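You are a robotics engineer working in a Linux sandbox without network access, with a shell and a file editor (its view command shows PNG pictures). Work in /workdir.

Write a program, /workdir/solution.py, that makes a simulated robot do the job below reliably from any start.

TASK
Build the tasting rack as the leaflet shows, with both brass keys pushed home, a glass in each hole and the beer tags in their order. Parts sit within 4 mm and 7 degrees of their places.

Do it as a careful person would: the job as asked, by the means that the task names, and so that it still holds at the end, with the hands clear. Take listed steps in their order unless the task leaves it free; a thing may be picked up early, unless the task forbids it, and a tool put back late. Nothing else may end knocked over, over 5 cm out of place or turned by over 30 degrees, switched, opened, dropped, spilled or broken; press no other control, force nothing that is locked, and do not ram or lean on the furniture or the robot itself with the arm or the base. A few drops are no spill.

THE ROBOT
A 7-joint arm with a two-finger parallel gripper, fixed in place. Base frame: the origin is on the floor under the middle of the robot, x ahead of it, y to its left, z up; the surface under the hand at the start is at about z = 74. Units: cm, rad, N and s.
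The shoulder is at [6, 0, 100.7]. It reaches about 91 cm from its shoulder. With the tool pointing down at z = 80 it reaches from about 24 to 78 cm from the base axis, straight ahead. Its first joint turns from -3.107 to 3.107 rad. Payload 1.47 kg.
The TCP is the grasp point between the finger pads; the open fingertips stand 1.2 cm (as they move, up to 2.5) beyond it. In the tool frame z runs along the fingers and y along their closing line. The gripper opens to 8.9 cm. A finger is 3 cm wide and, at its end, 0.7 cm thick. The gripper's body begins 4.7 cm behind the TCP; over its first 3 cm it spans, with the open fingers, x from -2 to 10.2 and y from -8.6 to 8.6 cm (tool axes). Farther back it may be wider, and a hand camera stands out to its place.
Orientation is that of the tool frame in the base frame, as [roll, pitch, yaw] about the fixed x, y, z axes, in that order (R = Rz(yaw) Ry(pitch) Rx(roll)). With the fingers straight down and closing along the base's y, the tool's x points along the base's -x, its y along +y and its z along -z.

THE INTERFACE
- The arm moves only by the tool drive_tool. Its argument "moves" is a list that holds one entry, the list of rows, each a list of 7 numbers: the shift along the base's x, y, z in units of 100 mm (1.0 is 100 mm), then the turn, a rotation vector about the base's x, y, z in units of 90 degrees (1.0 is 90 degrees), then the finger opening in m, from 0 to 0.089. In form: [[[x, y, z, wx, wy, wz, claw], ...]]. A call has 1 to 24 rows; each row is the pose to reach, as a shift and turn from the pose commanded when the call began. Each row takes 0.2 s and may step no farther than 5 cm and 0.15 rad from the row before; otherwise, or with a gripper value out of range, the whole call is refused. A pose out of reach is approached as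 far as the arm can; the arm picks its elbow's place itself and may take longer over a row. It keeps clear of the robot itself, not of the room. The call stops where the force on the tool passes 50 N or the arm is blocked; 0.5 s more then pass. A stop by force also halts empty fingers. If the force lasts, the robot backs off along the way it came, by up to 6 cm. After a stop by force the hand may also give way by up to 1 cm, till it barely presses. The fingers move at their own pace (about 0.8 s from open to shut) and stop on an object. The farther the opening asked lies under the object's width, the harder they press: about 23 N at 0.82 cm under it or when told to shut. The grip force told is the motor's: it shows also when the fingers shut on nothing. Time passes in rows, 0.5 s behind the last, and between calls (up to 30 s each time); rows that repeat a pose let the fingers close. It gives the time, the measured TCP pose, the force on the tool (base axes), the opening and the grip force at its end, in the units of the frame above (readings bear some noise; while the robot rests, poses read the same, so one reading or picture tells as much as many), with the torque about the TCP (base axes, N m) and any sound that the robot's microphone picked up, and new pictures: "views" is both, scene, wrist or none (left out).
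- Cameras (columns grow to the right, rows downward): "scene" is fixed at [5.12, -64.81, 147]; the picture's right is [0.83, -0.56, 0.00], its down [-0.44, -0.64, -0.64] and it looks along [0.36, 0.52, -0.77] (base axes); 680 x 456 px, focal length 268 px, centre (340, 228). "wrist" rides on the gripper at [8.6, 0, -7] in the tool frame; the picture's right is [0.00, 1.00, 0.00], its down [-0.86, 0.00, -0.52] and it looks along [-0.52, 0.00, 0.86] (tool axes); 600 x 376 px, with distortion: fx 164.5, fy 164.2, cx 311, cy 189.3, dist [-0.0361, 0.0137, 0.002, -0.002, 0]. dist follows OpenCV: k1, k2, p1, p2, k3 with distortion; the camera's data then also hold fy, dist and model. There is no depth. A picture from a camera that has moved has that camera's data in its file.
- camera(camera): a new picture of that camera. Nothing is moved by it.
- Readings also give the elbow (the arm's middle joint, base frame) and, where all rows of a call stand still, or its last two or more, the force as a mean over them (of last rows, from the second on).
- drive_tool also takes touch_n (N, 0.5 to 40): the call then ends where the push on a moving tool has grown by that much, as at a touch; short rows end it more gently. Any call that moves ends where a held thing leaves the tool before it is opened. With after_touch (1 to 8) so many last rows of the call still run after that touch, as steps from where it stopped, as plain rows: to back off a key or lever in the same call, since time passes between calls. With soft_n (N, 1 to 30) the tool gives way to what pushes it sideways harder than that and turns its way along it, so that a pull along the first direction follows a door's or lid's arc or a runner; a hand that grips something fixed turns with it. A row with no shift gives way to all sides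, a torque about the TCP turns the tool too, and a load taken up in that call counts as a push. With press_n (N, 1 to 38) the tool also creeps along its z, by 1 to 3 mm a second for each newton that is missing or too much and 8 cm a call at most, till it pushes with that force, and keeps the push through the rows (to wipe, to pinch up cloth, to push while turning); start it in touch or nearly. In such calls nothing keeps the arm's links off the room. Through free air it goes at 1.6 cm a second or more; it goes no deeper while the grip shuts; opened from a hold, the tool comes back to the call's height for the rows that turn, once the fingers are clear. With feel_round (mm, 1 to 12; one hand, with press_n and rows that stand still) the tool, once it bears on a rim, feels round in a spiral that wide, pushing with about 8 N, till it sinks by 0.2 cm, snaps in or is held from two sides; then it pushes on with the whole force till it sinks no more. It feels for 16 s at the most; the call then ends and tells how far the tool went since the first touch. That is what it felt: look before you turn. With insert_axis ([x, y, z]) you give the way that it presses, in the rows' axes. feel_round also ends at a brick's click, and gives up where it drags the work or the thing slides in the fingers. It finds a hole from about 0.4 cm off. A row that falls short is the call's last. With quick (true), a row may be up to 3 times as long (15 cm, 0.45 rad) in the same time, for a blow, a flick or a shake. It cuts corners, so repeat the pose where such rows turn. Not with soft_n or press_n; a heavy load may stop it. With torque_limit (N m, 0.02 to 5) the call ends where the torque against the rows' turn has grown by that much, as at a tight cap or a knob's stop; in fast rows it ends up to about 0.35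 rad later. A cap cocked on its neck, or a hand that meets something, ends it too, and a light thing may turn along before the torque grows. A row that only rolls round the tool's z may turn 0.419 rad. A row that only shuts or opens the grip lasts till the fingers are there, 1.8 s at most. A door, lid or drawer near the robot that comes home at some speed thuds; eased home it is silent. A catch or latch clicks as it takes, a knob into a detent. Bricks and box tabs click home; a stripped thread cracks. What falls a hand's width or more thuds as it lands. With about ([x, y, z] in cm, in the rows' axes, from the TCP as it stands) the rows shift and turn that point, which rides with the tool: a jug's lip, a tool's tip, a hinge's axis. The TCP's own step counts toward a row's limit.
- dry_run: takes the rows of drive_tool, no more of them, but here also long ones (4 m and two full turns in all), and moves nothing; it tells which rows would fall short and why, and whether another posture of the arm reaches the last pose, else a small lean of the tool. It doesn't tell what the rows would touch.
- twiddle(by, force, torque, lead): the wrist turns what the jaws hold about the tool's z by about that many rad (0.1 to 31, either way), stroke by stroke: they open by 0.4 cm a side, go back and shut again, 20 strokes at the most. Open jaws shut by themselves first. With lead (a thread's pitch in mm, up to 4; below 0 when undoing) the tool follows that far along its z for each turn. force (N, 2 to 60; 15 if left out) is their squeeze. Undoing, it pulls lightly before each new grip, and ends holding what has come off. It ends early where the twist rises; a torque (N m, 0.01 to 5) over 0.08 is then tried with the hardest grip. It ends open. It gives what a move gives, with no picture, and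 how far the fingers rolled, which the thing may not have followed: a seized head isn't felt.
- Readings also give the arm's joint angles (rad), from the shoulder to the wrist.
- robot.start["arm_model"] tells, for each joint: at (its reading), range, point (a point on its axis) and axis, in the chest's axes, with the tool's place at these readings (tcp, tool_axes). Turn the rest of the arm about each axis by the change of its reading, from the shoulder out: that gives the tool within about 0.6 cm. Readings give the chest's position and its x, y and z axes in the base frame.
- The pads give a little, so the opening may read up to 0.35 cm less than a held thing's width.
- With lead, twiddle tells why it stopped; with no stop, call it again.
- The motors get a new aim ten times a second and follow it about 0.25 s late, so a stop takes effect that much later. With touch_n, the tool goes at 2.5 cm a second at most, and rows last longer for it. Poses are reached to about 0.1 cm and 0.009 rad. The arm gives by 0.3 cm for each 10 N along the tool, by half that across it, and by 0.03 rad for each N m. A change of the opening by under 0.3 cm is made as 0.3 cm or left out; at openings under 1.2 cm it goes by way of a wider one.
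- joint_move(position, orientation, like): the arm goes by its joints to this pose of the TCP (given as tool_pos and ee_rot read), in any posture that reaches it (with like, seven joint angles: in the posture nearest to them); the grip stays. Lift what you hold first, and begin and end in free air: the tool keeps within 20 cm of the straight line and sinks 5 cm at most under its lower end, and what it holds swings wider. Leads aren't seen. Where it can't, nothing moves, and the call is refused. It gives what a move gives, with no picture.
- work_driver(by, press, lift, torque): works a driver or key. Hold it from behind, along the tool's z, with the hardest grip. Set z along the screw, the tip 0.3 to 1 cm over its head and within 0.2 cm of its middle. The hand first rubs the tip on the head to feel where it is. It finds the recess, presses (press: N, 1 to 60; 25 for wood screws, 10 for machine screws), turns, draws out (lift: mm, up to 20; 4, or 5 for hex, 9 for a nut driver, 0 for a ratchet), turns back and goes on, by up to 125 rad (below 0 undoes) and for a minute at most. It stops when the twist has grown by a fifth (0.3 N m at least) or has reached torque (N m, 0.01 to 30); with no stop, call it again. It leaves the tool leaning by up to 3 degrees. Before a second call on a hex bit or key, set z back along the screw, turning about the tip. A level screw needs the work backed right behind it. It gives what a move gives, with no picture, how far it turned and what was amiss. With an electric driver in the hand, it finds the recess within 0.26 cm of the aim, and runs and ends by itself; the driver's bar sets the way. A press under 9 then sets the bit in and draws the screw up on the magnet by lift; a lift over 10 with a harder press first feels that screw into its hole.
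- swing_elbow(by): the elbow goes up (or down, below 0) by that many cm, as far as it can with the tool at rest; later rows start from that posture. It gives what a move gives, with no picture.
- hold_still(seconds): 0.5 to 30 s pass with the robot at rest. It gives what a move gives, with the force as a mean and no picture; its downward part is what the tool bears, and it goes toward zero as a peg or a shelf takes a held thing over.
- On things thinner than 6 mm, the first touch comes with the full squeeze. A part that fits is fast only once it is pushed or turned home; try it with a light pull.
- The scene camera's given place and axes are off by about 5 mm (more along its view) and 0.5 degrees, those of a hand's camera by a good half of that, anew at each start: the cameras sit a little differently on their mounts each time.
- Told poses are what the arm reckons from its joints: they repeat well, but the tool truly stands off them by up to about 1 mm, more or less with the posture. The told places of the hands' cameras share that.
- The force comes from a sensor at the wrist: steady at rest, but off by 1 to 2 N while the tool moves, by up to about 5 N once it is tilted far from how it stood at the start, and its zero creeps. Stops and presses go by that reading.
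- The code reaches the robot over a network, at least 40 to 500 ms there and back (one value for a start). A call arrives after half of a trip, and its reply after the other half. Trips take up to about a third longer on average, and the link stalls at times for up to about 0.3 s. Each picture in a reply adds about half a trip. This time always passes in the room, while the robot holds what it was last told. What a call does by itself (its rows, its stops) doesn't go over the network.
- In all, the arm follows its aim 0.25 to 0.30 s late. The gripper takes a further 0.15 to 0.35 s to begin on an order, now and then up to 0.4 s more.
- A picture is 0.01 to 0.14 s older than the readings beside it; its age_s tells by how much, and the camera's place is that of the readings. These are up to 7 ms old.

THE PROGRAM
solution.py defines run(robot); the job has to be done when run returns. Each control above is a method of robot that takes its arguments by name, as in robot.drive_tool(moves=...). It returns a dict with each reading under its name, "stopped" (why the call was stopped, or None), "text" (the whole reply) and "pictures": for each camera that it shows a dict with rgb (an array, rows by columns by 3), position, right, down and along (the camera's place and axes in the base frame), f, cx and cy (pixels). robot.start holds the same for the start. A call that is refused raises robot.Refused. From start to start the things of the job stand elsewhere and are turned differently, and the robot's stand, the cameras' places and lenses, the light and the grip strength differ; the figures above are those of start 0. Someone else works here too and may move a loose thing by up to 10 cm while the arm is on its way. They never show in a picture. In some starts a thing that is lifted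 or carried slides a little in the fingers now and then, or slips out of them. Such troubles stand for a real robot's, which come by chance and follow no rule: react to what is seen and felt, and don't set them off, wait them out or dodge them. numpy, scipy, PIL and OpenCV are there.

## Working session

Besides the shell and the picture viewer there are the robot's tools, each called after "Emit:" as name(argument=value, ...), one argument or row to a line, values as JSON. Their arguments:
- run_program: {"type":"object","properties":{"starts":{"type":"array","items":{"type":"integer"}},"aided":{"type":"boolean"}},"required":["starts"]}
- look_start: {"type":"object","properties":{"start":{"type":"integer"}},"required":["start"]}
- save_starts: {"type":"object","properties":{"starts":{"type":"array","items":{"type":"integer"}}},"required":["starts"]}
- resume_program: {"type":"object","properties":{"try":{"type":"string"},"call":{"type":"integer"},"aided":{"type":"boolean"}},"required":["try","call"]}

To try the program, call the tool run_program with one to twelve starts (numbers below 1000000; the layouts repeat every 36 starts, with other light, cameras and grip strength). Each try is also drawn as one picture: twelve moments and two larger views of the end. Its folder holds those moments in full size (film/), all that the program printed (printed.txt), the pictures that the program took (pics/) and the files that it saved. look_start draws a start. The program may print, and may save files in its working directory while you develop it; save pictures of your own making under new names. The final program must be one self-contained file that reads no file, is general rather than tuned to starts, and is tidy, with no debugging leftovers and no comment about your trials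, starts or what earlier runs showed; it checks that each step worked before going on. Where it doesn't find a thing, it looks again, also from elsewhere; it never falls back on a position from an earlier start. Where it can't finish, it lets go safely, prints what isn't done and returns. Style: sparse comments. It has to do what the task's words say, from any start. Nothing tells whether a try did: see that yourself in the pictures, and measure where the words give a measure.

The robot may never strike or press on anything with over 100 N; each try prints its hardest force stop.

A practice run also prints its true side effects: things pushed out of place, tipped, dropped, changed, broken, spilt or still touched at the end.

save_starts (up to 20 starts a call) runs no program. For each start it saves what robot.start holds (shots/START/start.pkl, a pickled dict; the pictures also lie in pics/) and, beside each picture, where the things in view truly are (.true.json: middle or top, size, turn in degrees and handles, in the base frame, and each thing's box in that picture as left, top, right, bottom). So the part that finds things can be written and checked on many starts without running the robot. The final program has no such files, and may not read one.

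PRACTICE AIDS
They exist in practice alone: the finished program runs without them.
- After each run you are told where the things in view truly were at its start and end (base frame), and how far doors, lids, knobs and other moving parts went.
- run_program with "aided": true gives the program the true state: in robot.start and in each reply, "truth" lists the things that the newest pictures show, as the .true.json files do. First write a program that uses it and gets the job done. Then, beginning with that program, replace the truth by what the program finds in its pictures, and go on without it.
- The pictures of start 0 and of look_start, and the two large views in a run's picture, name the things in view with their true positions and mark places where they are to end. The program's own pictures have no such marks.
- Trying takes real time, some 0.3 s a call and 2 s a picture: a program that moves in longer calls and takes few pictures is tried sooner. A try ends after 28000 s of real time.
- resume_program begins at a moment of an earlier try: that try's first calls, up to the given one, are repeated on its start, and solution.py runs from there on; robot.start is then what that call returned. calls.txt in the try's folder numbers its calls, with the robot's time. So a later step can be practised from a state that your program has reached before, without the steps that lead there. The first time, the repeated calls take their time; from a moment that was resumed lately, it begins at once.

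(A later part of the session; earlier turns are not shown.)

```bash
cd /workdir; cat src/g_plan.py src/h_table.py src/i_grips.py
```

```text
FULL_STRETCH, LEAST_STRETCH, LEAST_BEND, MAX_ROLL = 64.3, 15.0, 0.03, 2.9


@functools.lru_cache(None)
def hand_points(width):
    """Points on the hand and wrist, in the tool frame."""
    tip, half, wide = tip_depth(width), width / 2, 5.4 + 0.38 * width
    finger = [(tip, 1.25, half, half + 0.7), (tip - 1, 1.5, half, half + 0.7), (tip - 1.1, 1.5, half, half + 1.35),
              (tip - 3, 1.6, half, half + 1.5), (tip - 4, 1.8, half, half + 2.2), (-4.2, 1.8, half, wide), (-7.5, 1.8, 0, wide)]
    points = []
    for a, b in zip(finger, finger[1:]):
        for z, x, y0, y1 in np.linspace(a, b, int((a[0] - b[0]) / 0.6) + 2):
            points += [(u, side * v, z) for u in np.linspace(-x, x, 5) for v in (y0, y1) for side in (-1, 1)]
    boxes = [((-3.5, -5.5, -12), (3.5, 5.5, -4.2)), ((-6, -2.5, -12), (-3.5, 2.5, -7.6)), ((7, -2.3, -10.5), (11.2, 2.3, -6.0)),
             ((3.5, -1.5, -13), (9, 1.5, -8.5))]
    points += [p for lo, hi in boxes for p in skin(lo, hi, 1.4)]
    points += [(5.5 * np.cos(a), 5.5 * np.sin(a), z) for a in degrees(0, 360, 40) for z in range(-13, -32, -3)]
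    return np.array(points)


class Cloud:
    """Points that move with the tool, sorted into coarse cells."""

    def __init__(self, points):
        cells, index = np.unique(np.round(points / 3), axis=0, return_inverse=True)
        self.points, self.centres, self.index = points, cells * 3, index.ravel()


@functools.lru_cache(None)
def hand_cloud(width):
    return Cloud(hand_points(width))


class Planner:
    """Ways for the hand, in cylinder coordinates round the shoulder."""

    def __init__(self, joints):
        self.joints, self.axis = joints, joints.shoulder * (1, 1, 0)

    def split(self, T):
        """bearing, distance, height, roll against the bearing, and the tool's lean"""
        pos, swing = T[:3, 3], np.cross(-Z, T[:3, 2])
        swing = unit(swing) * np.arctan2(norm(swing), -T[2, 2])
        heading, bearing = yaw_of(turn(-swing) @ T[:3, :3]), self.joints.bearing(pos)
        return np.r_[bearing, self.joints.distance(pos), pos[2], wrap(heading - bearing), (turn(-Z * bearing) @ swing)[:2]]

    def join(self, c):
        pos = self.axis + (c[1] * np.cos(c[0]), c[1] * np.sin(c[0]), c[2])
        return frame(pos, turn(Z * c[0]) @ turn((c[4], c[5], 0)) @ turn(Z * c[3]) @ DOWN)

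    def reaches(self, T):
        return LEAST_STRETCH < self.joints.stretch(T) < FULL_STRETCH and abs(self.split(T)[3]) < MAX_ROLL

    def pulled_in(self, c):
        """The pose, drawn toward the robot as far as its reach asks for."""
        for _ in range(2):
            c = c - np.eye(6)[1] * 1.1 * max(0, self.joints.stretch(self.join(c)) - FULL_STRETCH)
        return self.join(c)

    def leg(self, a, b):
        probes = [self.pulled_in(c) for c in np.linspace(a, b, 5)]
        count = int(1 + 4 * np.max([np.divide(gap(P, Q), (4.3, 0.135)) for P, Q in zip(probes, probes[1:])]))
        return [self.pulled_in(a + (b - a) * k / count) for k in range(1, count + 1)]

    def route(self, start, goal, cloud, obstacles):
        """The lowest way that keeps well clear, or else the clearest one."""
        a, b = self.split(start), self.split(goal)

        def room(T):
            return obstacles.clearance(T, cloud, 3.2)

        def way_out(c, rise, cap, swing):
            up = np.r_[c[0] + (swing or 0) * (c[1] > cap), c[1], max(a[2], b[2]) + rise, c[3:]]
            return [c] + [up] * (swing is not None) + [np.r_[up[0], min(c[1], cap), up[2:]]]

        need, far = min(3.0, room(start) - 0.1, room(goal) - 0.1), max(a[1], b[1])
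        ways = [(rise + 0.25 * max(0, far - cap) + extra, rise, cap, swing) for rise in (0, 3, 6, 10, 15)
                for cap in (99, 68, 60, 52, 44, 36) for swing, extra in ((None, 0), (0, 3), (0.13, 6), (-0.13, 6))
                if cap < far or (cap == 99 and swing is None)]
        best = (-np.inf, None)
        for _, *way in sorted(ways, key=lambda w: w[0]):
            corners = way_out(a, *way) + way_out(b, *way)[::-1]
            legs = [self.leg(p, q) for p, q in zip(corners, corners[1:]) if norm(p - q) > 1e-6]
            poses = [T for part in legs for T in part + part[-1:]][:-1]
            spare = np.inf
            for k, (before, T) in enumerate(zip([start] + poses, poses)):
                wanted = min(3.0, need + 0.4 * min(norm((T - end)[:3, 3]) for end in (start, goal)))
                spare = min(spare, room(T) - wanted, room(between(before, T, 0.5)) - need)
                if spare < best[0]:
                    break
            if spare >= 0:
                return poses
            best = max(best, (spare, poses), key=lambda c: c[0])
        return best[1] if best[0] + need > -0.3 else None


TAG_TINTS = {"pilsner": (-0.48, 0.07), "wheat": (0.88, 0.21), "pale ale": (1.28, 0.19), "amber": (1.06, -0.25),
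             "stout": (0.33, -0.02)}
WIDELY, NEARLY = (1, 1, 1e-3, 1e-4, 1e-4, 0.08), (0.3, 0.3, 0.03, 1e-4, 1e-4, 0.02)
HALF_TURN = flat(0, 0, 0, np.pi)


class Table:
    """What is where, as far as the pictures have shown."""

    def __init__(self):
        self.paddle, self.deck, self.block = Thing("paddle", PADDLE), Thing("deck", DECK), Thing("block", BLOCK)
        self.leaflet = Thing("leaflet", LEAFLET)
        self.legs, self.keys = [Thing("leg", LEG) for _ in range(2)], [Thing("key", KEY) for _ in range(2)]
        self.tags = [Thing(beer + " tag", TAG) for beer in TAG_TINTS]
        self.glasses = [Thing("glass", GLASS) for _ in range(5)]
        self.parts = self.legs + [self.deck] + self.keys + self.tags + self.glasses
        self.all = [self.paddle, self.block, self.leaflet] + self.parts
        self.held, self.top, self.known = None, None, False

    def others(self, *things):
        return [t for t in self.all if t.pose is not None and t is not self.held and t not in things]

    def opaque(self, *things):
        return [t for t in self.others(*things) if t.shape is not GLASS]

    def group(self, thing):
        """The thing and all that stands in it."""
        return [thing] + [t for t in self.others() if t.base is thing]

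    def fit(self, things, views, spread=WIDELY, reaches=(5, 3, 2, 1.5, 1.5), extra=()):
        """Fits things that move as one; gives the fit and that move. spread is in the base's axes."""
        centre = frame(things[0].pos)

        def move(x):
            return centre @ nudge(x) @ inv(centre)

        sights = [Sight(v, t.shape, lambda x, back=inv(v.pose), pose=t.pose: back @ move(x) @ pose,
                        solids_in(v, self.opaque(t), 0.02) + list(extra)) for v in views for t in things]
        fit = Fit(sights, spread, reaches)
        log("fit", things[0].name, fit.x, fit.share, fit.matches)
        return fit, move(fit.x)

    def track(self, thing, views, by=None, share=0.6, least=25, **options):
        """Updates a thing's pose, and that of all in it, if the pictures bear it out."""
        fit, move = self.fit(by or [thing], views, **options)
        if fit.share < share or fit.matches < least:
            return False
        self.relocate(thing, move @ thing.pose)
        return True

    def relocate(self, thing, pose):
        if thing.pose is not None:
            for part in self.group(thing)[1:]:
                part.pose = pose @ inv(thing.pose) @ part.pose
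        thing.pose = pose

    def choose(self, thing, views, poses):
        """Takes the pose at which the edges of the thing and of all in it match best."""
        found = []
        for pose in poses:
            self.relocate(thing, pose)
            fit, move = self.fit([t for t in self.group(thing) if t.shape is not GLASS], views, reaches=(7, 5, 3, 2, 1.5, 1.5))
            found.append((fit.share * (fit.matches > 40), move @ pose))
            if found[-1][0] > 0.85:
                break
        share, pose = max(found, key=lambda c: c[0], default=(0, None))
        if pose is not None:
            self.relocate(thing, pose)
        return share > 0.55

    def sort_block(self, views):
        """Tells by the tags' colours which way round the block stands and which tag is which."""
        def tint(pose, point):
            values = [v.at(apply(pose, [point]), v.tint) for v in views]
            return np.median([t[0] for t, seen in values if seen[0]] or [(9, 9, 9)], 0)[:2]

        found = []
        for pose in (self.block.pose, self.block.pose @ HALF_TURN):
            seen = np.array([tint(pose, (3.05, 4.2 * k, 3.0)) for k in range(-2, 3)])
            cost = norm((np.array(list(TAG_TINTS.values()))[:, None] - seen) * (1, 2))
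            order = linear_sum_assignment(cost)[1]
            found.append((cost[range(5), order].sum(), pose, order))
        cost, pose, order = min(found, key=lambda c: c[0])
        log("tags", order, [c[0] for c in found])
        if cost < 1.5:
            self.block.pose = pose
            homes = [(-4, -5, 0), (-4, 5, 0)] + [(3.05, 4.2 * (k - 2), -1.1) for k in order]
            for part, home in zip(self.legs + self.tags, homes):
                part.pose, part.base = pose @ frame(home), self.block
        return cost < 1.5

    def find_block(self, views):
        poses = [pose for _, pose in spot_block(views)]
        if self.tags[0].pose is None:
            return self.choose(self.block, views, poses) and self.sort_block(views)
        return self.choose(self.block, views, [self.block.pose] + [p @ S for p in poses for S in (np.eye(4), HALF_TURN)])

    def find_loose(self, views):
        """Finds the glasses and the keys; tells whether all were found."""
        glasses, keys = self.glasses, self.keys
        rims = spot_glasses(views, Plan(TABLE + GLASS_HEIGHT, 0.2), 8)
        rims = [(score, p) for score, p in rims if Obstacles([self.paddle]).nearest(p[None, :3, 3])[0] > 1]
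        brass = spot_keys(views, self.opaque(*keys), Plan(TABLE + 0.9, 0.33), 2)
        log("loose", np.array([c[0] for c in rims]), np.array([c[0] for c in brass]))
        for things, found in ((glasses, rims), (keys, brass)):
            poses = [pose for score, pose in found if score > 0.45]
            for thing, pose in zip(things, poses + [None] * len(things)):
                thing.pose = pose
        return all(t.pose is not None for t in glasses + keys)

    def match(self, thing, views, guesses, hull=None):
        """The best score and pose that guesses lead to; each guess comes with how far it may tilt."""
        found, reaches = [], (7, 5, 4, 3, 2, 1.5) if thing.shape is DECK else (4, 3, 2, 1.5, 1.5)
        for tilt, guess in guesses:
            thing.pose = guess
            fit, move = self.fit([thing], views, (0.3, 0.3, 0.3, tilt + 1e-4, tilt + 1e-4, 0.1), reaches)
            pose, thing.pose = move @ guess, None
            votes = hull.rate(pose[None, :3, :3], apply(pose, [thing.shape.middle]))[0] if hull else 0
            found.append((fit.share * min(1, fit.matches / 40) + votes - 0.3 * tilt, pose))
        return max(found, key=lambda c: c[0])

    def locate(self, thing, views, spot):
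        """Finds a lost part near a spot, however it lies; tells whether it did."""
        shape, others, known = thing.shape, self.others(thing), [(0.03, thing.last)]
        least, found = {GLASS: 0.42, DECK: 0.8}.get(shape, 0.7), []
        if shape is GLASS:
            for score, pose in spot_glasses(views, Plan(TABLE + GLASS_HEIGHT, 0.12, spot - 17, spot + 17), 6):
                if score > 0.45 and Obstacles(others).nearest(apply(pose, [Z * 3])) > 1.8:
                    thing.pose = pose
                    return True
        if shape is DECK:
            found.append(self.match(thing, views, known + [(0.05, p) for p in spot_fallen_deck(views, spot, yaw_of(thing.last))]))
        else:
            for centre in Hull(views, thing, others, spot, 15, 0.5).likeliest(3):
                hull = Hull(views, thing, others, centre, shape.size / 2 + 1.5, shape.size / 40)
                found.append(self.match(thing, views, known + [(0.1 * k, p) for k in (0, 1) for p in hull.poses(centre, k)], hull))
                if found[-1][0] > least + 0.15:
                    break
        score, pose = max(found, key=lambda c: c[0])
        log("locate", thing.name, score, apply(pose, shape.middle), pose[2, :3])
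        if score > least:
            thing.pose = levelled(shape, oriented(shape, pose, views, others))
        return score > least

    def map_top(self, views):
        """Notes the spots that lie well within the table's edges."""
        plan, things = Plan(TABLE, 1.0), Obstacles(self.others())
        top = (plan.mean(views, is_table) > 0.6) | (np.array([things.nearest(row) for row in plan.points]) < 1.5)
        top = cv2.morphologyEx(top.astype(np.uint8), cv2.MORPH_CLOSE, np.ones((7, 7), np.uint8))
        self.top = plan.points[cv2.erode(top, np.ones((9, 9), np.uint8)) > 0]

    def resting_places(self, thing, side, near):
        """For each of the spots with most room for the hand, the poses in which a part can lie there on a side."""
        spots, obstacles, shape = self.top, Obstacles(self.others(thing)), thing.shape
        room = np.minimum(obstacles.nearest(spots + Z), obstacles.nearest(spots + 9 * Z))
        cost = 0.06 * norm(spots - near) - np.minimum(room, 13) + np.maximum(0, np.abs(norm(spots[:, :2]) - 55) - 16)
        lying, top, chosen = frame((0, 0, 0), side) @ frame(-shape.middle), cKDTree(spots[:, :2]), []
        lying[2, 3] -= apply(lying, shape.skin)[:, 2].min()

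        def fits(pose):
            points = apply(pose, shape.skin)
            return obstacles.nearest(points).min() > 1.5 and top.query(points[:, :2])[0].max() < 3

        for spot in spots[np.argsort(cost)][:2500]:
            if len(chosen) < 8 and all(norm(spot - other) > 5 for other in chosen):
                poses = [flat(*spot, yaw) @ lying for yaw in degrees(0, 360, 360 if shape is GLASS and side[2, 2] > 0.99 else 30)]
                poses = list(filter(fits, poses))
                if poses:
                    chosen.append(spot)
                    yield poses


class Hold:
    """Jaws set for a part of some width; slack is how far the measured width may differ."""

    def __init__(self, width, slack=0.35, loose=1.2):
        self.width, self.slack = width, slack
        self.open, self.loose = round(width + 1.65 + slack, 1), round(width + loose, 1)


class TopHold(Hold):
    """A hold on an upright part: where and how deep the pads bite, and how low the tips may go."""

    def __init__(self, width, heading, bite, depth, floor, turns, corner=0.0, cost=0.0, **jaws):
        super().__init__(width, **jaws)
        self.heading, self.bite, self.depth, self.floor, self.corner, self.cost = heading, bite, depth, floor, corner, cost
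        self.turns = [flat(0, 0, 0, 2 * np.pi * k / turns) for k in range(turns)]

    def tool(self, lean):
        """The tool's pose in the part's frame."""
        back = (self.corner * np.clip(lean / 0.5, -1, 1), 0, self.depth - tip_depth(self.width))
        T = downward(self.bite, self.heading, lean) @ frame(back)
        return shifted(T, Z * max(0, self.floor - apply(T, hand_points(self.width))[:, 2].min()))


HOLDS = {LEG: [TopHold(1.2, np.pi / 2, (0, 0, 6.0), 1.6, 4.2, 2), TopHold(3.0, 0, (0, 0, 6.0), 1.4, 4.2, 2, cost=1.0)],
         TAG: [TopHold(0.7, 0, (0, 0, 3.2), 1.3, 1.7, 2), TopHold(4.6, np.pi / 2, (0, 0, 3.7), 0.5, 2.0, 2, cost=1.5, loose=0.7)],
         DECK: [TopHold(6.0, 0, (0, 0, -0.45), 0.5, -0.95, 2)],
         KEY: [TopHold(1.4, heading, (1.05, 0, 1.25), 0.9, 0.35, 1, 0.7) for heading in (0, np.pi)],
         GLASS: [TopHold(5.2, 0, (0, 0, GLASS_HEIGHT), 2.0, 0, 24)]}
KEY_TOP_HOLDS = [TopHold(1.6, heading, (1.05, 0, 1.5), 0.6, 1.0, 1, 0.9, 0.5 + 0.5 * abs(np.sin(2 * heading)), slack=0.6, loose=1.6)
                 for heading in degrees(0, 360, 22.5)]
LEANS = [0] + [s * a for a in (0.15, 0.3, 0.45, 0.6, 0.72, 0.85) for s in (1, -1)] + [0.95, 1.05]
Grip = collections.namedtuple("Grip", "merit thing hold tool pick_turn put_turn")

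# For fallen parts: the boxes whose faces take the pads, each with its closing axis, and the sides that a part rests on.
PADS = {KEY: [(axis, KEY.boxes[0]) for axis in range(3)] + [(0, np.array([(-1.75, -0.4, 0), (1.75, 0.4, 0.8)]))],
        LEG: [(axis, box) for axis in (0, 1) for box in LEG.boxes[:2]],
        TAG: [(axis, TAG.boxes[0]) for axis in range(3)],
        GLASS: [(0, np.array([(-2.4, -0.3, 3), (2.4, 0.3, 9.2)]))],
        DECK: []}
RESTS = {KEY: SIDES[2:5], LEG: SIDES[2:6], TAG: SIDES[2:6], GLASS: [], DECK: []}


def pinches(shape, ups):
    """Holds and tool poses that keep the hand off the table with each of ups pointing up; the firmest come first."""
    body, found = shape.surface(0.3), []
    for axis, (lo, hi) in PADS[shape]:
        across, centre = np.eye(3)[axis], (lo + hi) / 2
        hold = Hold(round((hi - lo)[axis], 1), slack=0.5)
        hand = np.vstack([hand_points(hold.width), hand_points(hold.open)])
        margin = np.interp(hand[:, 2], (-4, -1), (0.6, 0.13))
        face = np.stack(np.meshgrid(*[[0] if k == axis else np.arange(lo[k] + 0.05, hi[k], 0.1) - centre[k] for k in range(3)]), -1)
        proud = (np.abs((body - centre) @ across) > hold.width / 2 + 0.05) & (shape is not GLASS)
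        for angle, side in itertools.product(degrees(0, 360, 5), (across, -across)):
            ahead = turn(across * angle) @ np.eye(3)[axis - 1]
            R, steep = np.c_[np.cross(side, ahead), side, ahead], -np.array(ups) @ ahead
            if steep.min() < 0.48:
                continue
            room = np.array([(hand @ R.T @ up - margin).min() + centre @ up - (body @ up).min() for up in ups])
            local, pad, tip = (body - centre) @ R, face.reshape(-1, 3) @ R, tip_depth(hold.width)
            for aside in np.arange(-4, 4.1, 0.4):
                in_way = local[proud & (np.abs(local[:, 0] - aside) < 1.7), 2]
                depth = min(((room + aside * np.array(ups) @ R[:, 0]) / steep).min(), local[:, 2].min() + 3.8,
                            in_way.min(initial=9) - tip - 0.2, pad[:, 2].max() - tip + 0.3)
                bite = pad[(np.abs(pad[:, 0] - aside) < 1.25) & (np.abs(pad[:, 2] - depth - tip + 1.25) < 1.25)]
                if len(bite) >= 20:
                    firm = min(len(bite), 150) ** 0.5 / 6 - 0.1 * norm(centre + R @ bite.mean(0) - shape.middle) + steep.min()
                    found.append((firm, hold, frame(centre + R @ (aside, 0, depth), R)))
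    return sorted(found, key=lambda c: -c[0])
```

```bash
cd /workdir; cat src/j_hand.py
```

```text
HOVER = 4.5


class Hand:
    """Looks, travels, picks up and sets down."""

    def __init__(self, robot):
        self.arm, self.table = Arm(robot), Table()
        self.planner = Planner(self.arm.joints)
        self.mount, self.tint, self.in_hand, self.grip = np.eye(4), None, None, None
        self.variation = itertools.cycle((0, 0, 0.4, -0.4, -0.4, 0.4))

    def look(self):
        view = self.arm.picture()
        view.pose = view.told @ self.mount
        if self.tint is None:
            self.tint = table_tint([view])
        view.tint = tints(view.rgb) - self.tint
        return view

    def lookout(self, bearing, distance, height, lean, roll=0.0):
        return self.planner.join(np.array([bearing, distance, height, roll, 0, -lean]))

    def head_for(self, goal, opening=None):
        """Follows a free way; tells whether the arm got to the goal."""
        arm, points = self.arm, hand_points(round(max(self.arm.width, opening or 0), 1))
        if self.table.held:
            points = np.vstack([points, apply(self.in_hand, self.table.held.shape.skin)])
        poses = self.planner.route(arm.aim, goal, Cloud(points), Obstacles(self.table.others()))
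        if poses is None:
            raise Trouble("there is no free way for the hand")
        arm.drive(poses + [goal], opening)
        log("travel", len(poses), self.planner.split(goal), arm.angles, arm.stopped and arm.stopped[:60])
        self.check_hold()
        if arm.stopped and "force" in arm.stopped:
            self.table.known = False
            raise Trouble("the arm was stopped on its way")
        return np.dot(gap(arm.tool, goal), (1, 10)) < 0.8

    def travel(self, goal, opening=None):
        """Goes to a pose; where the joints have wound up, they are unwound on the way."""
        arm = self.arm
        if abs(arm.angles[2]) > 0.5 and not self.table.held:
            arm.raise_elbow()
        if not (self.head_for(goal, opening) or self.head_for(goal, opening)) or abs(arm.angles[4]) > 2.1:
            self.unwind()
            if not self.head_for(goal, opening):
                raise Trouble("the arm does not get there")

    def unwind(self):
        """Takes the hand high up, if need be leaning it outward, and there brings the joints into their plain posture."""
        arm, (bearing, distance, _, roll) = self.arm, self.planner.split(self.arm.tool)[:4]
        self.head_for(self.lookout(bearing, 40, 110, 0, roll))
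        if arm.tool[2, 3] < 100:
            arm.move(self.lookout(bearing, np.clip(distance, 45, 55), 110, 0.7, roll), touch_n=15)
        log("unwind", arm.angles, arm.tool[2, 3])
        arm.settle(self.lookout(bearing, 40, 110, 0))
        self.check_hold()

    def look_round(self, spot):
        """Close views of a spot from several sides, a little different each time."""
        planner, things, views = self.planner, Obstacles(self.table.others()), []
        bearing, farther = planner.joints.bearing(spot) + next(self.variation), 2 * next(self.variation) / 0.4
        for roll, out in ((-2.3, 8), (-1.1, 10), (0, -5), (1.1, 10), (2.3, 8)):
            T = downward((*spot[:2], TABLE + 17), bearing + roll) @ frame(X * (out + farther))
            for back in (0, 4, 8, 12):
                pose = planner.pulled_in(planner.split(T) + (0, -back, back / 2, 0, 0, 0))
                if planner.reaches(pose) and things.clearance(pose, hand_cloud(MAX_WIDTH), 3) > 2.5:
                    self.travel(pose, MAX_WIDTH)
                    views.append(self.look())
                    break
        return views

    def search(self, thing):
        """Looks for a lost part where it was last, then all round; gives the views that showed it."""
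        table, last = self.table, apply(thing.last, thing.shape.middle)
        around = [last + turn(Z * a) @ X * far for far, step in ((20, 60), (36, 40)) for a in degrees(0, 360, step)]
        for spot in [last, last] + [p for p in around if norm((table.top - p)[:, :2]).min() < 6] + [last]:
            views = self.look_round(spot)
            log("dump", "search", table.all.index(thing), spot, log_state(table), [(v.told, v.pose) for v in views], self.tint)
            if len(views) > 1 and table.locate(thing, views, spot):
                if norm((thing.middle - spot)[:2]) > 7:
                    spot = thing.middle
                    thing.lose("is seen from afar")
                    views += self.look_round(spot)
                    if not table.locate(thing, views, spot):
                        continue
                thing.sure = norm(thing.middle - last) < 0.5
                return views
        raise Hopeless(f"the {thing.name} was not found")

    def check_hold(self):
        arm, thing = self.arm, self.table.held
        if thing and (arm.width < 0.5 * self.grip.hold.width or "left the tool" in (arm.stopped or "")):
            thing.pose, self.table.held = arm.tool @ self.in_hand, None
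            raise thing.lose("slipped out of the fingers")

    def merit(self, T, opening, obstacles):
        """How good a pose is for gripping or letting go; -inf where it won't do."""
        above = T @ frame(-Z * HOVER)
        if not all(self.planner.reaches(P) for P in (T, above, shifted(T, Z * 2))):
            return -np.inf
        stretch, bend = self.arm.joints.stretch(T), self.arm.joints.bend(T)
        if bend < LEAST_BEND:
            return -np.inf
        room = min(obstacles.clearance(P, hand_cloud(opening), 1.5) for P in (T, above))
        if room < 0.12 or (hand_points(opening) @ T[2, :3]).min() + T[2, 3] < TABLE + 0.05:
            return -np.inf
        return room - 0.1 * abs(self.planner.split(T)[3]) - 0.4 * max(0, stretch - 63, 20 - stretch) - 3 * max(0, 0.25 - bend)

    def plan_grip(self, thing, goals, holds=None, among=None, least=-np.inf):
        """The best grip that serves both for picking the part and for setting it down at one of the goals."""
        things, best = Obstacles(among or self.table.others(thing)), None
        for lean, hold in itertools.product(LEANS, holds or HOLDS[thing.shape]):
            cost = 3 * abs(lean) + hold.cost
            if least > 3 - cost:
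                continue
            G = hold.tool(lean)
            picks = np.array([self.merit(thing.pose @ S @ G, hold.open, things) for S in hold.turns])
            if picks.max() + 1.5 - cost <= least:
                continue
            for goal in goals:
                puts = np.array([self.merit(goal @ S @ G, hold.loose, things) for S in hold.turns])
                merits = picks[:, None] + puts - cost - 0.5 * (len(picks) == 2) * (1 - np.eye(len(picks)))
                i, k = np.unravel_index(merits.argmax(), merits.shape)
                if merits[i, k] > least:
                    least = merits[i, k]
                    best = Grip(least, thing, hold, G, hold.turns[i], inv(goals[0]) @ goal @ hold.turns[k])
        return best

    def plan_pinch(self, thing, side, among):
        """A grip on a fallen part, and a pose on the given side in which to set it down."""
        things, picks = Obstacles(among or self.table.others(thing)), []
        for firm, hold, G in pinches(thing.shape, [thing.pose[2, :3], side[2]]):
            if len(picks) < 60:
                merit = self.merit(thing.pose @ G, hold.open, things)
                picks += [(firm + 0.6 * min(merit, 0.8), hold, G)] * int(merit > -np.inf)
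        if not picks:
            return None
        righting = pinches(thing.shape, [side[2], Z])[:1] if side[2, 2] < 0.9 else []
        for goals in self.table.resting_places(thing, side, thing.middle):
            for score, hold, G in sorted(picks, key=lambda c: -c[0])[:10]:
                merits = [sum(self.merit(goal @ T, h.open, things) for _, h, T in [(score, hold, G)] + righting) for goal in goals]
                if max(merits) > 0:
                    return Grip(score, thing, hold, G, np.eye(4), np.eye(4)), goals[np.argmax(merits)]

    def plan_move(self, thing, among=None):
        """A grip and a free place for standing a part upright, or else for laying it so that this can be done next."""
        if thing.pose[2, 2] > 0.9:
            for goals in self.table.resting_places(thing, SIDES[0], thing.middle):
                grip = self.plan_grip(thing, goals, HOLDS[thing.shape] + KEY_TOP_HOLDS * (thing.shape is KEY), among)
                if grip:
                    return grip, goals[0] @ grip.put_turn
        sides = [SIDES[0]] + sorted(RESTS[thing.shape], key=lambda side: -side[2] @ thing.pose[2, :3]) * (not thing.upright)
        if thing.shape is GLASS and not thing.upright:
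            sides.append(thing.pose[:3, :3])
        return next(filter(None, (self.plan_pinch(thing, side, among) for side in sides)), None)

    def sight(self, thing, view):
        """Finds a part exactly, from just above it."""
        table = self.table
        if thing.shape is GLASS and thing.upright:
            score, pose = rim_near(view, thing.pose)
            log("rim", score, (pose - thing.pose)[:3, 3])
            thing.pose = pose if score > 0.5 else thing.pose
            return score > 0.5
        if thing.base is table.block:
            table.known = table.track(table.block, [view], table.group(table.block), spread=NEARLY)
            return table.known and table.track(thing, [view], least=10, spread=(.07, .07, .01, 1e-4, 1e-4, .01), reaches=(2, 1.5, 1.5))
        if thing.upright:
            return table.track(thing, [view], least=15, spread=(.3, .3, 1e-3, 1e-4, 1e-4, .1))
        return table.track(thing, [view], least=15, spread=(.1, .1, .02, .005, .005, .02), reaches=(3, 2, 1.5, 1.5))

    def watch_glasses(self, view):
        """Makes sure that the loose glasses in sight still stand where they did."""
        table = self.table
        for glass in table.others():
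            if glass.shape is GLASS and glass.base is None and glass.upright and not glass.sure:
                rim = apply(glass.pose, GLASS.P)
                ahead = rim.mean(0) - view.pose[:3, 3]
                seen = view.at(rim, view.tint)[1] & ~hidden(apply(inv(view.pose), rim), solids_in(view, table.opaque(), 0.3))
                if seen.mean() > 0.9 and norm(ahead) < 40 and unit(ahead)[2] < -0.3 and rim_near(view, glass.pose)[0] < 0.25:
                    raise glass.lose("has been moved")

    def pick(self, grip):
        arm, table, thing, self.grip = self.arm, self.table, grip.thing, grip
        log("pick", thing.name, thing.pos, grip.merit, grip.hold.width, self.planner.split(thing.pose @ grip.pick_turn @ grip.tool))
        thing.pose = thing.pose @ grip.pick_turn
        hover = thing.pose @ grip.tool @ frame(-Z * HOVER)
        if thing.shape is not GLASS and any(t.base is None and norm(t.pos - thing.pos) < 22 for t in table.glasses):
            self.travel(self.planner.pulled_in(self.planner.split(shifted(hover, Z * 8))), grip.hold.open)
            self.watch_glasses(self.look())
        self.travel(hover, grip.hold.open)
        view = self.look()
        self.watch_glasses(view)
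        if not (self.sight(thing, view) or thing.sure):
            raise thing.lose("is no longer where it was")
        T, thing.sure = thing.pose @ grip.tool, False
        arm.move(T @ frame(-Z * (HOVER - 0.5)))
        arm.move(T, step=0.5, touch_n=6)
        if gap(arm.tool, T)[0] < 0.35:
            arm.grip(0)
        log("grip", arm.width, arm.force, gap(arm.tool, T))
        if abs(arm.width - grip.hold.width) > grip.hold.slack:
            arm.grip(grip.hold.open)
            self.back_off()
            raise thing.lose("was not gripped properly")
        self.in_hand, table.held = inv(grip.tool), thing
        arm.drive([shifted(arm.aim, Z * up) for up in (0.5, 1, 1.5, 2, 2.7, 3.5)])
        log("lift", arm.width, arm.force, arm.stopped)
        self.check_hold()

    def inspect(self, view):
        """Measures how the part really sits in the fingers."""
        thing, held = self.table.held, inv(view.pose) @ self.arm.tool
        if thing.shape is not GLASS:
            fit = Fit([Sight(view, thing.shape, lambda x: held @ nudge(x) @ self.in_hand, masked=thing.shape is DECK)],
                      (0.1, 0.05, 0.05, 0.005, 0.01, 0.005), (3, 2, 1.5, 1.5))
            log("inhand", thing.name, fit.x, fit.share, fit.matches)
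            self.in_hand = nudge(fit.x) @ self.in_hand

    def lower(self, T, step=0.25, touch=4):
        """Lowers the held part to a little below a pose or to a touch; gives the height that is left."""
        self.arm.move(shifted(T, -Z * 0.45), step=step, touch_n=touch)
        log("lower", (self.arm.tool - T)[:3, 3], self.arm.force, self.arm.stopped and self.arm.stopped[:30])
        self.check_hold()
        return (self.arm.tool - T)[2, 3]

    def release(self):
        arm, thing = self.arm, self.table.held
        thing.pose, thing.base, self.table.held = arm.tool @ self.in_hand, None, None
        arm.grip(self.grip.hold.loose)
        return thing

    def back_off(self):
        self.arm.move(self.arm.aim @ frame(-Z * HOVER), step=1.5)

    def set_down(self, pose):
        """Sets the held part on the table, and checks that it stays as it was put."""
        self.travel(shifted(pose @ inv(self.in_hand), Z * 3))
        self.inspect(self.look())
        T = pose @ inv(self.in_hand)
        self.arm.move(shifted(T, Z * 2.8))
        self.lower(T, 0.2, 3)
        thing = self.release()
        self.back_off()
        thing.pose, view = pose, self.look()
        if thing.shape is KEY and thing.upright:
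            score, pose = key_at([view], thing.pos, self.table.opaque(thing))
            thing.pose = pose if score > 0.45 else thing.pose
        if not self.sight(thing, view):
            raise thing.lose("did not stay as it was put")

    def put_away(self):
        """Stands the held part on the table, so that it can be gripped afresh."""
        table, things, spot = self.table, Obstacles(self.table.others()), self.arm.tool[:3, 3]
        for side in (SIDES[0], (self.arm.tool @ self.in_hand)[:3, :3]):
            for goals in table.resting_places(table.held, side, spot):
                merits = [self.merit(goal @ inv(self.in_hand), self.grip.hold.loose, things) for goal in goals]
                if max(merits) > 0:
                    return self.set_down(goals[np.argmax(merits)])
        raise Trouble(f"there is no room to set the {table.held.name} down")

    def relay(self, thing):
        """Sets a part down where there is room for the hand, or else the part that is in the way of that."""
        table, move = self.table, self.plan_move(thing)
        if move is None:
            near = [t for t in table.others(thing, table.deck) if t in table.parts and t.base is not table.paddle]
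            near.sort(key=lambda t: norm(t.middle - thing.middle))
            if near and self.plan_move(thing, table.others(thing, *near)):
                freeing = [t for t in near[:4] if self.plan_move(thing, table.others(thing, t))]
                move = next(filter(None, map(self.plan_move, freeing + near[:4])), None)
        if move is None:
            raise thing.lose("cannot be reached")
        self.pick(move[0])
        self.set_down(move[1])
        return move[0].thing
```

```bash
cd /workdir; cat src/k_build.py
```

```text
LEG_PLACES, DECK_PLACE = [frame((x, ROW_Y, 0)) for x in (-LEG_X, LEG_X)], frame((0, ROW_Y, 5))
KEY_PLACES, KEY_HANDOVER = [flat(-17.65, ROW_Y, 5, np.pi), flat(17.65, ROW_Y, 5, 0)], 1.05
ENTRY = {LEG: 1.05, TAG: 1.1, DECK: 3.75, GLASS: 5.0}
SEATED = {LEG: 0.6, TAG: 0.6, DECK: 1.2, GLASS: 2.2}
PECKS = 0.12 * np.array([(0, 0), (1, 0), (-1, 0), (0, 1), (0, -1), (1, 1), (-1, -1), (1, -1), (-1, 1), (2.2, 0), (-2.2, 0),
                         (2.2, 1), (-2.2, -1), (2.2, -1), (-2.2, 1), (0, 2), (0, -2)])
Step = collections.namedtuple("Step", "name place things")


class Builder(Hand):
    """The steps of the leaflet."""

    def __init__(self, robot):
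        super().__init__(robot)
        table, self.relaid = self.table, set()
        self.steps = [Step("leg", place, table.legs) for place in LEG_PLACES] + [Step("deck", DECK_PLACE, [table.deck])]
        self.steps += [Step("key", place, table.keys) for place in KEY_PLACES]
        self.steps += [Step(tag.name, frame((x, TAG_Y, -1.1)), [tag]) for x, tag in zip(PLACES_X, table.tags)]
        self.steps += [Step("glass", frame((x, ROW_Y, 0)), table.glasses) for x in PLACES_X]

    def open_steps(self):
        paddle = self.table.paddle
        return [step for step in self.steps if not any(
            t.base is paddle and norm(t.pos - apply(paddle.pose, step.place[:3, 3])) < 1 for t in step.things)]

    def survey(self):
        """Finds everything that is still needed, looking from more places while something is missing."""
        table, joints, first = self.table, self.arm.joints, self.table.top is None
        views, table.known = [], not first
        if first:
            for bearing in (np.clip(joints.bearing(self.arm.tool[:3, 3]), -0.3, 0.3), 0.7, -0.7):
                self.arm.settle(self.lookout(bearing, 42, 108, 0.5))
                views.append(self.look())
                if table.choose(table.paddle, views, [p for _, p in spot_paddle(views)]):
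                    break
        if table.paddle.pose is None:
            raise Trouble("the paddle was not found")
        bearing, missing = joints.bearing(table.paddle.pos), []
        for tour in (((-0.5, 54, 0.45), (-0.8, 42, 0.1), (0, 38, 0.3), (0.6, 48, 0.35)),
                     ((0.9, 40, 0.1), (0.2, 58, 0.4), (-0.3, 36, 0), (-0.9, 58, 0.3), (-1.3, 42, 0.2))):
            for turned, out, lean in tour:
                self.travel(self.lookout(bearing + turned, out, 106, lean), MAX_WIDTH)
                views.append(self.look())
            missing = self.find_all(views, first)
            if not missing:
                table.known = True
                return table.map_top(views) if first else None
        raise Trouble("not found: " + ", ".join(missing))

    def find_all(self, views, first):
        table, joints = self.table, self.arm.joints

        def find(thing, spot):
            known = [] if thing.pose is None else [thing.pose]
            return table.choose(thing, views, known) or table.choose(thing, views, [p for _, p in spot(views)])

        if first:
            self.calibrate(views, [table.paddle])
        spots = [(table.paddle, spot_paddle), (table.leaflet, spot_leaflet)] + [(table.deck, spot_deck)] * first
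        missing = [thing.name for thing, spot in spots if not find(thing, spot)]
        if missing:
            return missing
        if first:
            close = []
            for roll in (-1.9, 0, 1.9):
                self.travel(self.lookout(joints.bearing(table.paddle.pos), joints.distance(table.paddle.pos) - 6, 91, 0, roll))
                close.append(self.look())
            self.calibrate(views + close, [table.paddle, table.deck])
            table.track(table.leaflet, views)
        return ["block"] * (not table.find_block(views)) + ["a glass or key"] * (first and not table.find_loose(views))

    def calibrate(self, views, flats):
        """Finds how the camera really sits on the hand, together with the places of flat things on the table."""
        def pose(x, k):
            return flats[k].pose @ flat(x[7 + 3 * k], x[8 + 3 * k], x[6], x[9 + 3 * k])

        fit = Fit([Sight(v, thing.shape, lambda x, v=v, k=k: inv(v.told @ nudge(x)) @ pose(x, k))
                   for v in views for k, thing in enumerate(flats)],
                  [0.3] * 3 + [0.008] * 3 + [0.05] + [1, 1, 0.1] * len(flats), (7, 6, 4, 3, 2, 1.5, 1.5),
                  np.r_[self.mount[:3, 3], turn_of(self.mount), np.zeros(1 + 3 * len(flats))])
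        log("calibrate", fit.x, fit.share)
        self.mount = nudge(fit.x)
        for k, thing in enumerate(flats):
            thing.pose = pose(fit.x, k)
        for view in views:
            view.pose = view.told @ self.mount

    def follow_rack(self, view, shape):
        """Updates the rack's pose by the pieces that matter for a part of this shape."""
        table = self.table
        by = [table.paddle] + [t for t in table.legs + [table.deck] * (shape is not TAG) if t.base is table.paddle]
        extra = solids_of(table.held.shape, inv(view.pose) @ self.arm.tool @ self.in_hand, 0.1) if table.held else []
        table.known = table.track(table.paddle, [view], by, 0.5, 10, spread=NEARLY, extra=extra)
        if not table.known:
            raise Trouble("the rack is not where it was")

    def line_up(self, place):
        """Brings the held part over its place by a picture; gives the tool's pose with the part seated."""
        paddle, shape = self.table.paddle, self.table.held.shape
        above = Z * (ENTRY[shape] + 2.6)
        aside = -6.5 * paddle.pose[:3, 1] * np.sign(paddle.pose[:3, 1] @ paddle.pos) * (shape is DECK)
        self.travel(shifted(paddle.pose @ place @ inv(self.in_hand), above + aside))
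        view = self.look()
        self.inspect(view)
        self.follow_rack(view, shape)
        T = paddle.pose @ place @ inv(self.in_hand)
        self.arm.move(shifted(T, above - Z * 0.3), step=2, wait=1)
        self.check_hold()
        return T

    def insert(self, place):
        """Lowers the held part into its place, which is given in the paddle's frame."""
        thing = self.table.held
        T = self.line_up(place)
        if self.lower(T) > SEATED[thing.shape] and not self.feel_in(place, T):
            self.arm.shift(Z * (ENTRY[thing.shape] + 1), step=0.5)
            raise Trouble(f"the {thing.name} does not go in")
        self.release()
        self.back_off()
        self.confirm(thing, place)

    def feel_in(self, place, T):
        """Measures beside the slot how far the part has slid in the fingers, then tries spots round the aim."""
        arm, shape = self.arm, self.table.held.shape
        axes = self.table.paddle.pose[:3, :2].T[[0, 1] if shape is TAG else [1, 0]]
        arm.shift(Z * (ENTRY[shape] + 0.4), step=0.5)
        if shape in (LEG, TAG):
            arm.shift(0.6 * axes[1])
            slid = self.lower(shifted(T, 0.6 * axes[1]), 0.2) - ENTRY[shape]
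            log("slid", slid)
            self.in_hand = inv(T) @ shifted(T @ self.in_hand, -Z * slid * (slid > 0.2))
            arm.shift(Z * 0.6, step=0.5)
        T = self.line_up(place)
        for peck in PECKS * (1 if shape in (LEG, TAG) else 2):
            aim = shifted(T, peck @ axes)
            arm.move(shifted(aim, Z * (arm.aim - aim)[2, 3]), wait=1)
            left = self.lower(aim, 0.2)
            if left < SEATED[shape]:
                return True
            arm.shift(Z * max(0.5, ENTRY[shape] + 0.5 - left), step=0.5)
        return False

    def confirm(self, thing, place):
        """Checks by a picture that a part sits in its place."""
        table, view = self.table, self.look()
        thing.pose, thing.base = table.paddle.pose @ place, table.paddle
        self.follow_rack(view, thing.shape)
        wanted = thing.pose
        if thing.shape is GLASS:
            seen = self.sight(thing, view)
        else:
            seen = table.track(thing, [view], least=10, share=0.5, spread=(.1, .1, .05, .01, .01, .01), reaches=(3, 2, 1.5))
        log("confirm", thing.name, seen, gap(thing.pose, wanted))
        if not seen or gap(thing.pose, wanted)[0] > (0.22 if thing.shape is KEY and not thing.sure else 0.35):
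            raise thing.lose("does not sit in its place")

    def insert_key(self, place):
        """Slides the key part way in along the deck, lets go, and pushes it home with shut fingers."""
        arm, table = self.arm, self.table

        def key_out(out, aside=0.0, up=0.0):
            return table.paddle.pose @ place @ frame((out, aside, up)) @ inv(self.in_hand)

        self.travel(key_out(2.6, up=2.2))
        view = self.look()
        self.inspect(view)
        self.follow_rack(view, KEY)
        arm.move(key_out(2.5, up=1.9))
        if self.lower(key_out(2.5, up=1.1), 0.2, 3) < -0.3:
            self.lower(key_out(2.5, up=0.15), 0.08, 2)
        up = max((arm.tool - key_out(2.5))[2, 3], -0.15) + 0.06
        for aside, higher in ((0, 0), (0.13, 0), (-0.13, 0), (0, 0.12), (0.26, 0.05), (-0.26, 0.05)):
            arm.move(key_out(2.5, aside, up + higher), step=0.3)
            arm.move(key_out(KEY_HANDOVER, aside, up + higher), step=0.1, touch_n=4)
            self.check_hold()
            log("slide", (inv(table.paddle.pose @ place) @ arm.tool @ self.in_hand)[:3, 3])
            if (inv(table.paddle.pose @ place) @ arm.tool @ self.in_hand)[0, 3] < 1.4:
                key = self.release()
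                arm.shift(3 * (table.paddle.pose @ place)[:3, 0], step=1)
                return self.push_home(key, place)
        arm.move(key_out(2.6, up=up + 0.2), step=0.5)
        arm.shift(Z * 1.5)
        raise Trouble("the key does not go in")

    def pusher(self, place):
        """The tool's pose with shut fingers behind a key that is home."""
        home, things = self.table.paddle.pose @ place, Obstacles([self.table.leaflet])
        poses = [home @ frame(X * 2.1) @ hold.tool(0) for hold in HOLDS[KEY]]
        return max(poses, key=lambda T: max(self.merit(T, 0, things), -9) - gap(T, self.arm.aim)[1])

    def push_home(self, key, place):
        arm, out, pusher = self.arm, (self.table.paddle.pose @ place)[:3, 0], self.pusher(place)
        arm.move(shifted(pusher, out * 1.7), opening=0, wait=3)
        arm.move(pusher, step=0.1, touch_n=3)
        log("home", (arm.tool - pusher)[:3, 3] @ out, arm.force, arm.stopped and arm.stopped[:30])
        arm.shift(out * 1.0, opening=3.0)
        self.back_off()
        self.confirm(key, place)

    def reclaim(self, thing):
        """Finds a lost part, takes it as done if it sits in an open place, and checks the rack round it."""
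        table, views = self.table, self.search(thing)
        self.check_rack(views, [t for t in table.group(table.paddle)[1:] if norm(t.middle - thing.middle) < 4 + thing.shape.size / 2])
        for step in self.open_steps():
            for turned in HOLDS[thing.shape][0].turns if thing in step.things else ():
                place = step.place @ turned
                off = inv(table.paddle.pose @ place) @ thing.pose
                far, angle = norm(apply(off, thing.shape.middle) - thing.shape.middle), norm(turn_of(off))
                if thing.shape is KEY and 0.2 < off[0, 3] < 1.5 and norm(off[1:3, 3]) < 0.35 and angle < 0.3:
                    self.travel(shifted(self.pusher(place), (table.paddle.pose @ place)[:3, 0] * 1.7 + Z * 3), 0)
                    return self.push_home(thing, place)
                if far < 0.35 and (thing.upright if thing.shape is GLASS else angle < 0.1):
                    thing.pose, thing.base = table.paddle.pose @ place, table.paddle
                    return

    def check_rack(self, views, things):
        """Marks as lost those parts of the rack that the views don't show in their places."""
        for thing in things:
            if thing.shape is GLASS:
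                gone = max(rim_near(view, thing.pose)[0] for view in views) < 0.3
            else:
                fit, move = self.table.fit([thing], views, (.1, .1, .05, .01, .01, .01), (3, 2, 1.5))
                gone = fit.samples > 20 and (fit.share < 0.4 or norm(fit.x[:3]) > 0.25)
            log("check", thing.name, gone)
            if gone and not thing.sure:
                thing.lose("is out of place")

    def awkward_key(self):
        """A key that the hand could hardly take once the legs and the deck stand."""
        table = self.table
        fixed = [table.paddle, table.leaflet] + [Thing("", step.things[0].shape, table.paddle.pose @ step.place) for step in self.steps[:3]]
        for key in (t for t in table.keys if t not in self.relaid):
            later = self.plan_move(key, fixed)
            if not later or later[0].merit < 0:
                now = self.plan_move(key, fixed[:2])
                if now and (not later or now[0].merit > later[0].merit + 0.5):
                    return key

    def fill(self, step):
        """Puts a part into the step's place, or first sets it where it can be gripped for that."""
        table, shape = self.table, step.things[0].shape
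        goal = table.paddle.pose @ step.place @ frame(X * KEY_HANDOVER * (shape is KEY))
        loose = sorted((t for t in step.things if t.base is not table.paddle), key=lambda t: -self.arm.joints.distance(t.pos))

        def first_grip(**options):
            return next(filter(None, (self.plan_grip(t, [goal], **options) for t in loose)), None)

        grip = first_grip(least=0.3)
        if not grip and (shape is not KEY or loose[-1] in self.relaid):
            grip = first_grip()
        if not grip:
            return self.relaid.add(self.relay(loose[-1]))
        self.pick(grip)
        (self.insert_key if shape is KEY else self.insert)(step.place @ grip.put_turn)

    def astray(self, thing):
        """Whether a loose part has fallen over or lies on the rack."""
        rack = Obstacles(self.table.group(self.table.paddle))
        return thing.base is None and (not thing.upright or rack.nearest(apply(thing.pose, thing.shape.skin) - Z * 0.3).min() < -0.1)

    def review(self):
        """Looks the finished rack over from above; tells whether everything is in its place."""
        paddle, joints, views = self.table.paddle, self.arm.joints, []
        for x in (-16, 16):
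            spot = apply(paddle.pose, (x, ROW_Y, 0))
            self.travel(self.lookout(joints.bearing(spot), joints.distance(spot) - 9, TABLE + 22, 0), MAX_WIDTH)
            views.append(self.look())
        self.table.track(paddle, views, [paddle, self.table.deck], spread=NEARLY)
        self.check_rack(views, self.table.parts)
        return not self.open_steps()

    def act(self):
        """Does the next thing that is due; tells whether the job is done."""
        table = self.table
        if table.held:
            return self.put_away()
        if not table.known:
            return self.survey()
        for thing in table.parts:
            if thing.pose is None:
                return self.reclaim(thing)
        steps = self.open_steps()
        if not steps:
            return self.review()
        for thing in table.parts:
            if self.astray(thing) and not (thing is table.deck and steps[0].name == "deck"):
                self.relay(thing)
                return False
        key = len(steps) == len(self.steps) and self.awkward_key()
        return self.relaid.add(self.relay(key)) if key else self.fill(steps[0])

    def build(self, patience=18):
        """Works till the job is done, or till that many actions in a row have brought it no further."""
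        fewest, idle = len(self.steps), 0
        while idle < patience:
            try:
                if self.act():
                    return True
            except (Trouble, self.arm.robot.Refused) as trouble:
                log("TROUBLE", trouble, self.arm.stopped)
                print("Trouble:", trouble)
            except Hopeless as reason:
                print("Giving up:", reason)
                break
            left = len(self.open_steps())
            fewest, idle = (left, 0) if left < fewest else (fewest, idle + 1)
        return False

    def give_up(self):
        """Lets go of what is held once it rests on something, and takes the hand up."""
        arm = self.arm
        if self.table.held:
            arm.shift(Z * (TABLE - arm.aim[2, 3]), step=0.4, touch_n=4)
            self.release()
            self.back_off()
        arm.shift(Z * max(0, TABLE + 20 - arm.aim[2, 3]), step=1, touch_n=10)


def run(robot):
    builder = Builder(robot)
    if not builder.build():
        log("GAVE UP")
        builder.give_up()
        print("Not done:", ", ".join(step.name for step in builder.open_steps()) or "the last check of the rack")
```

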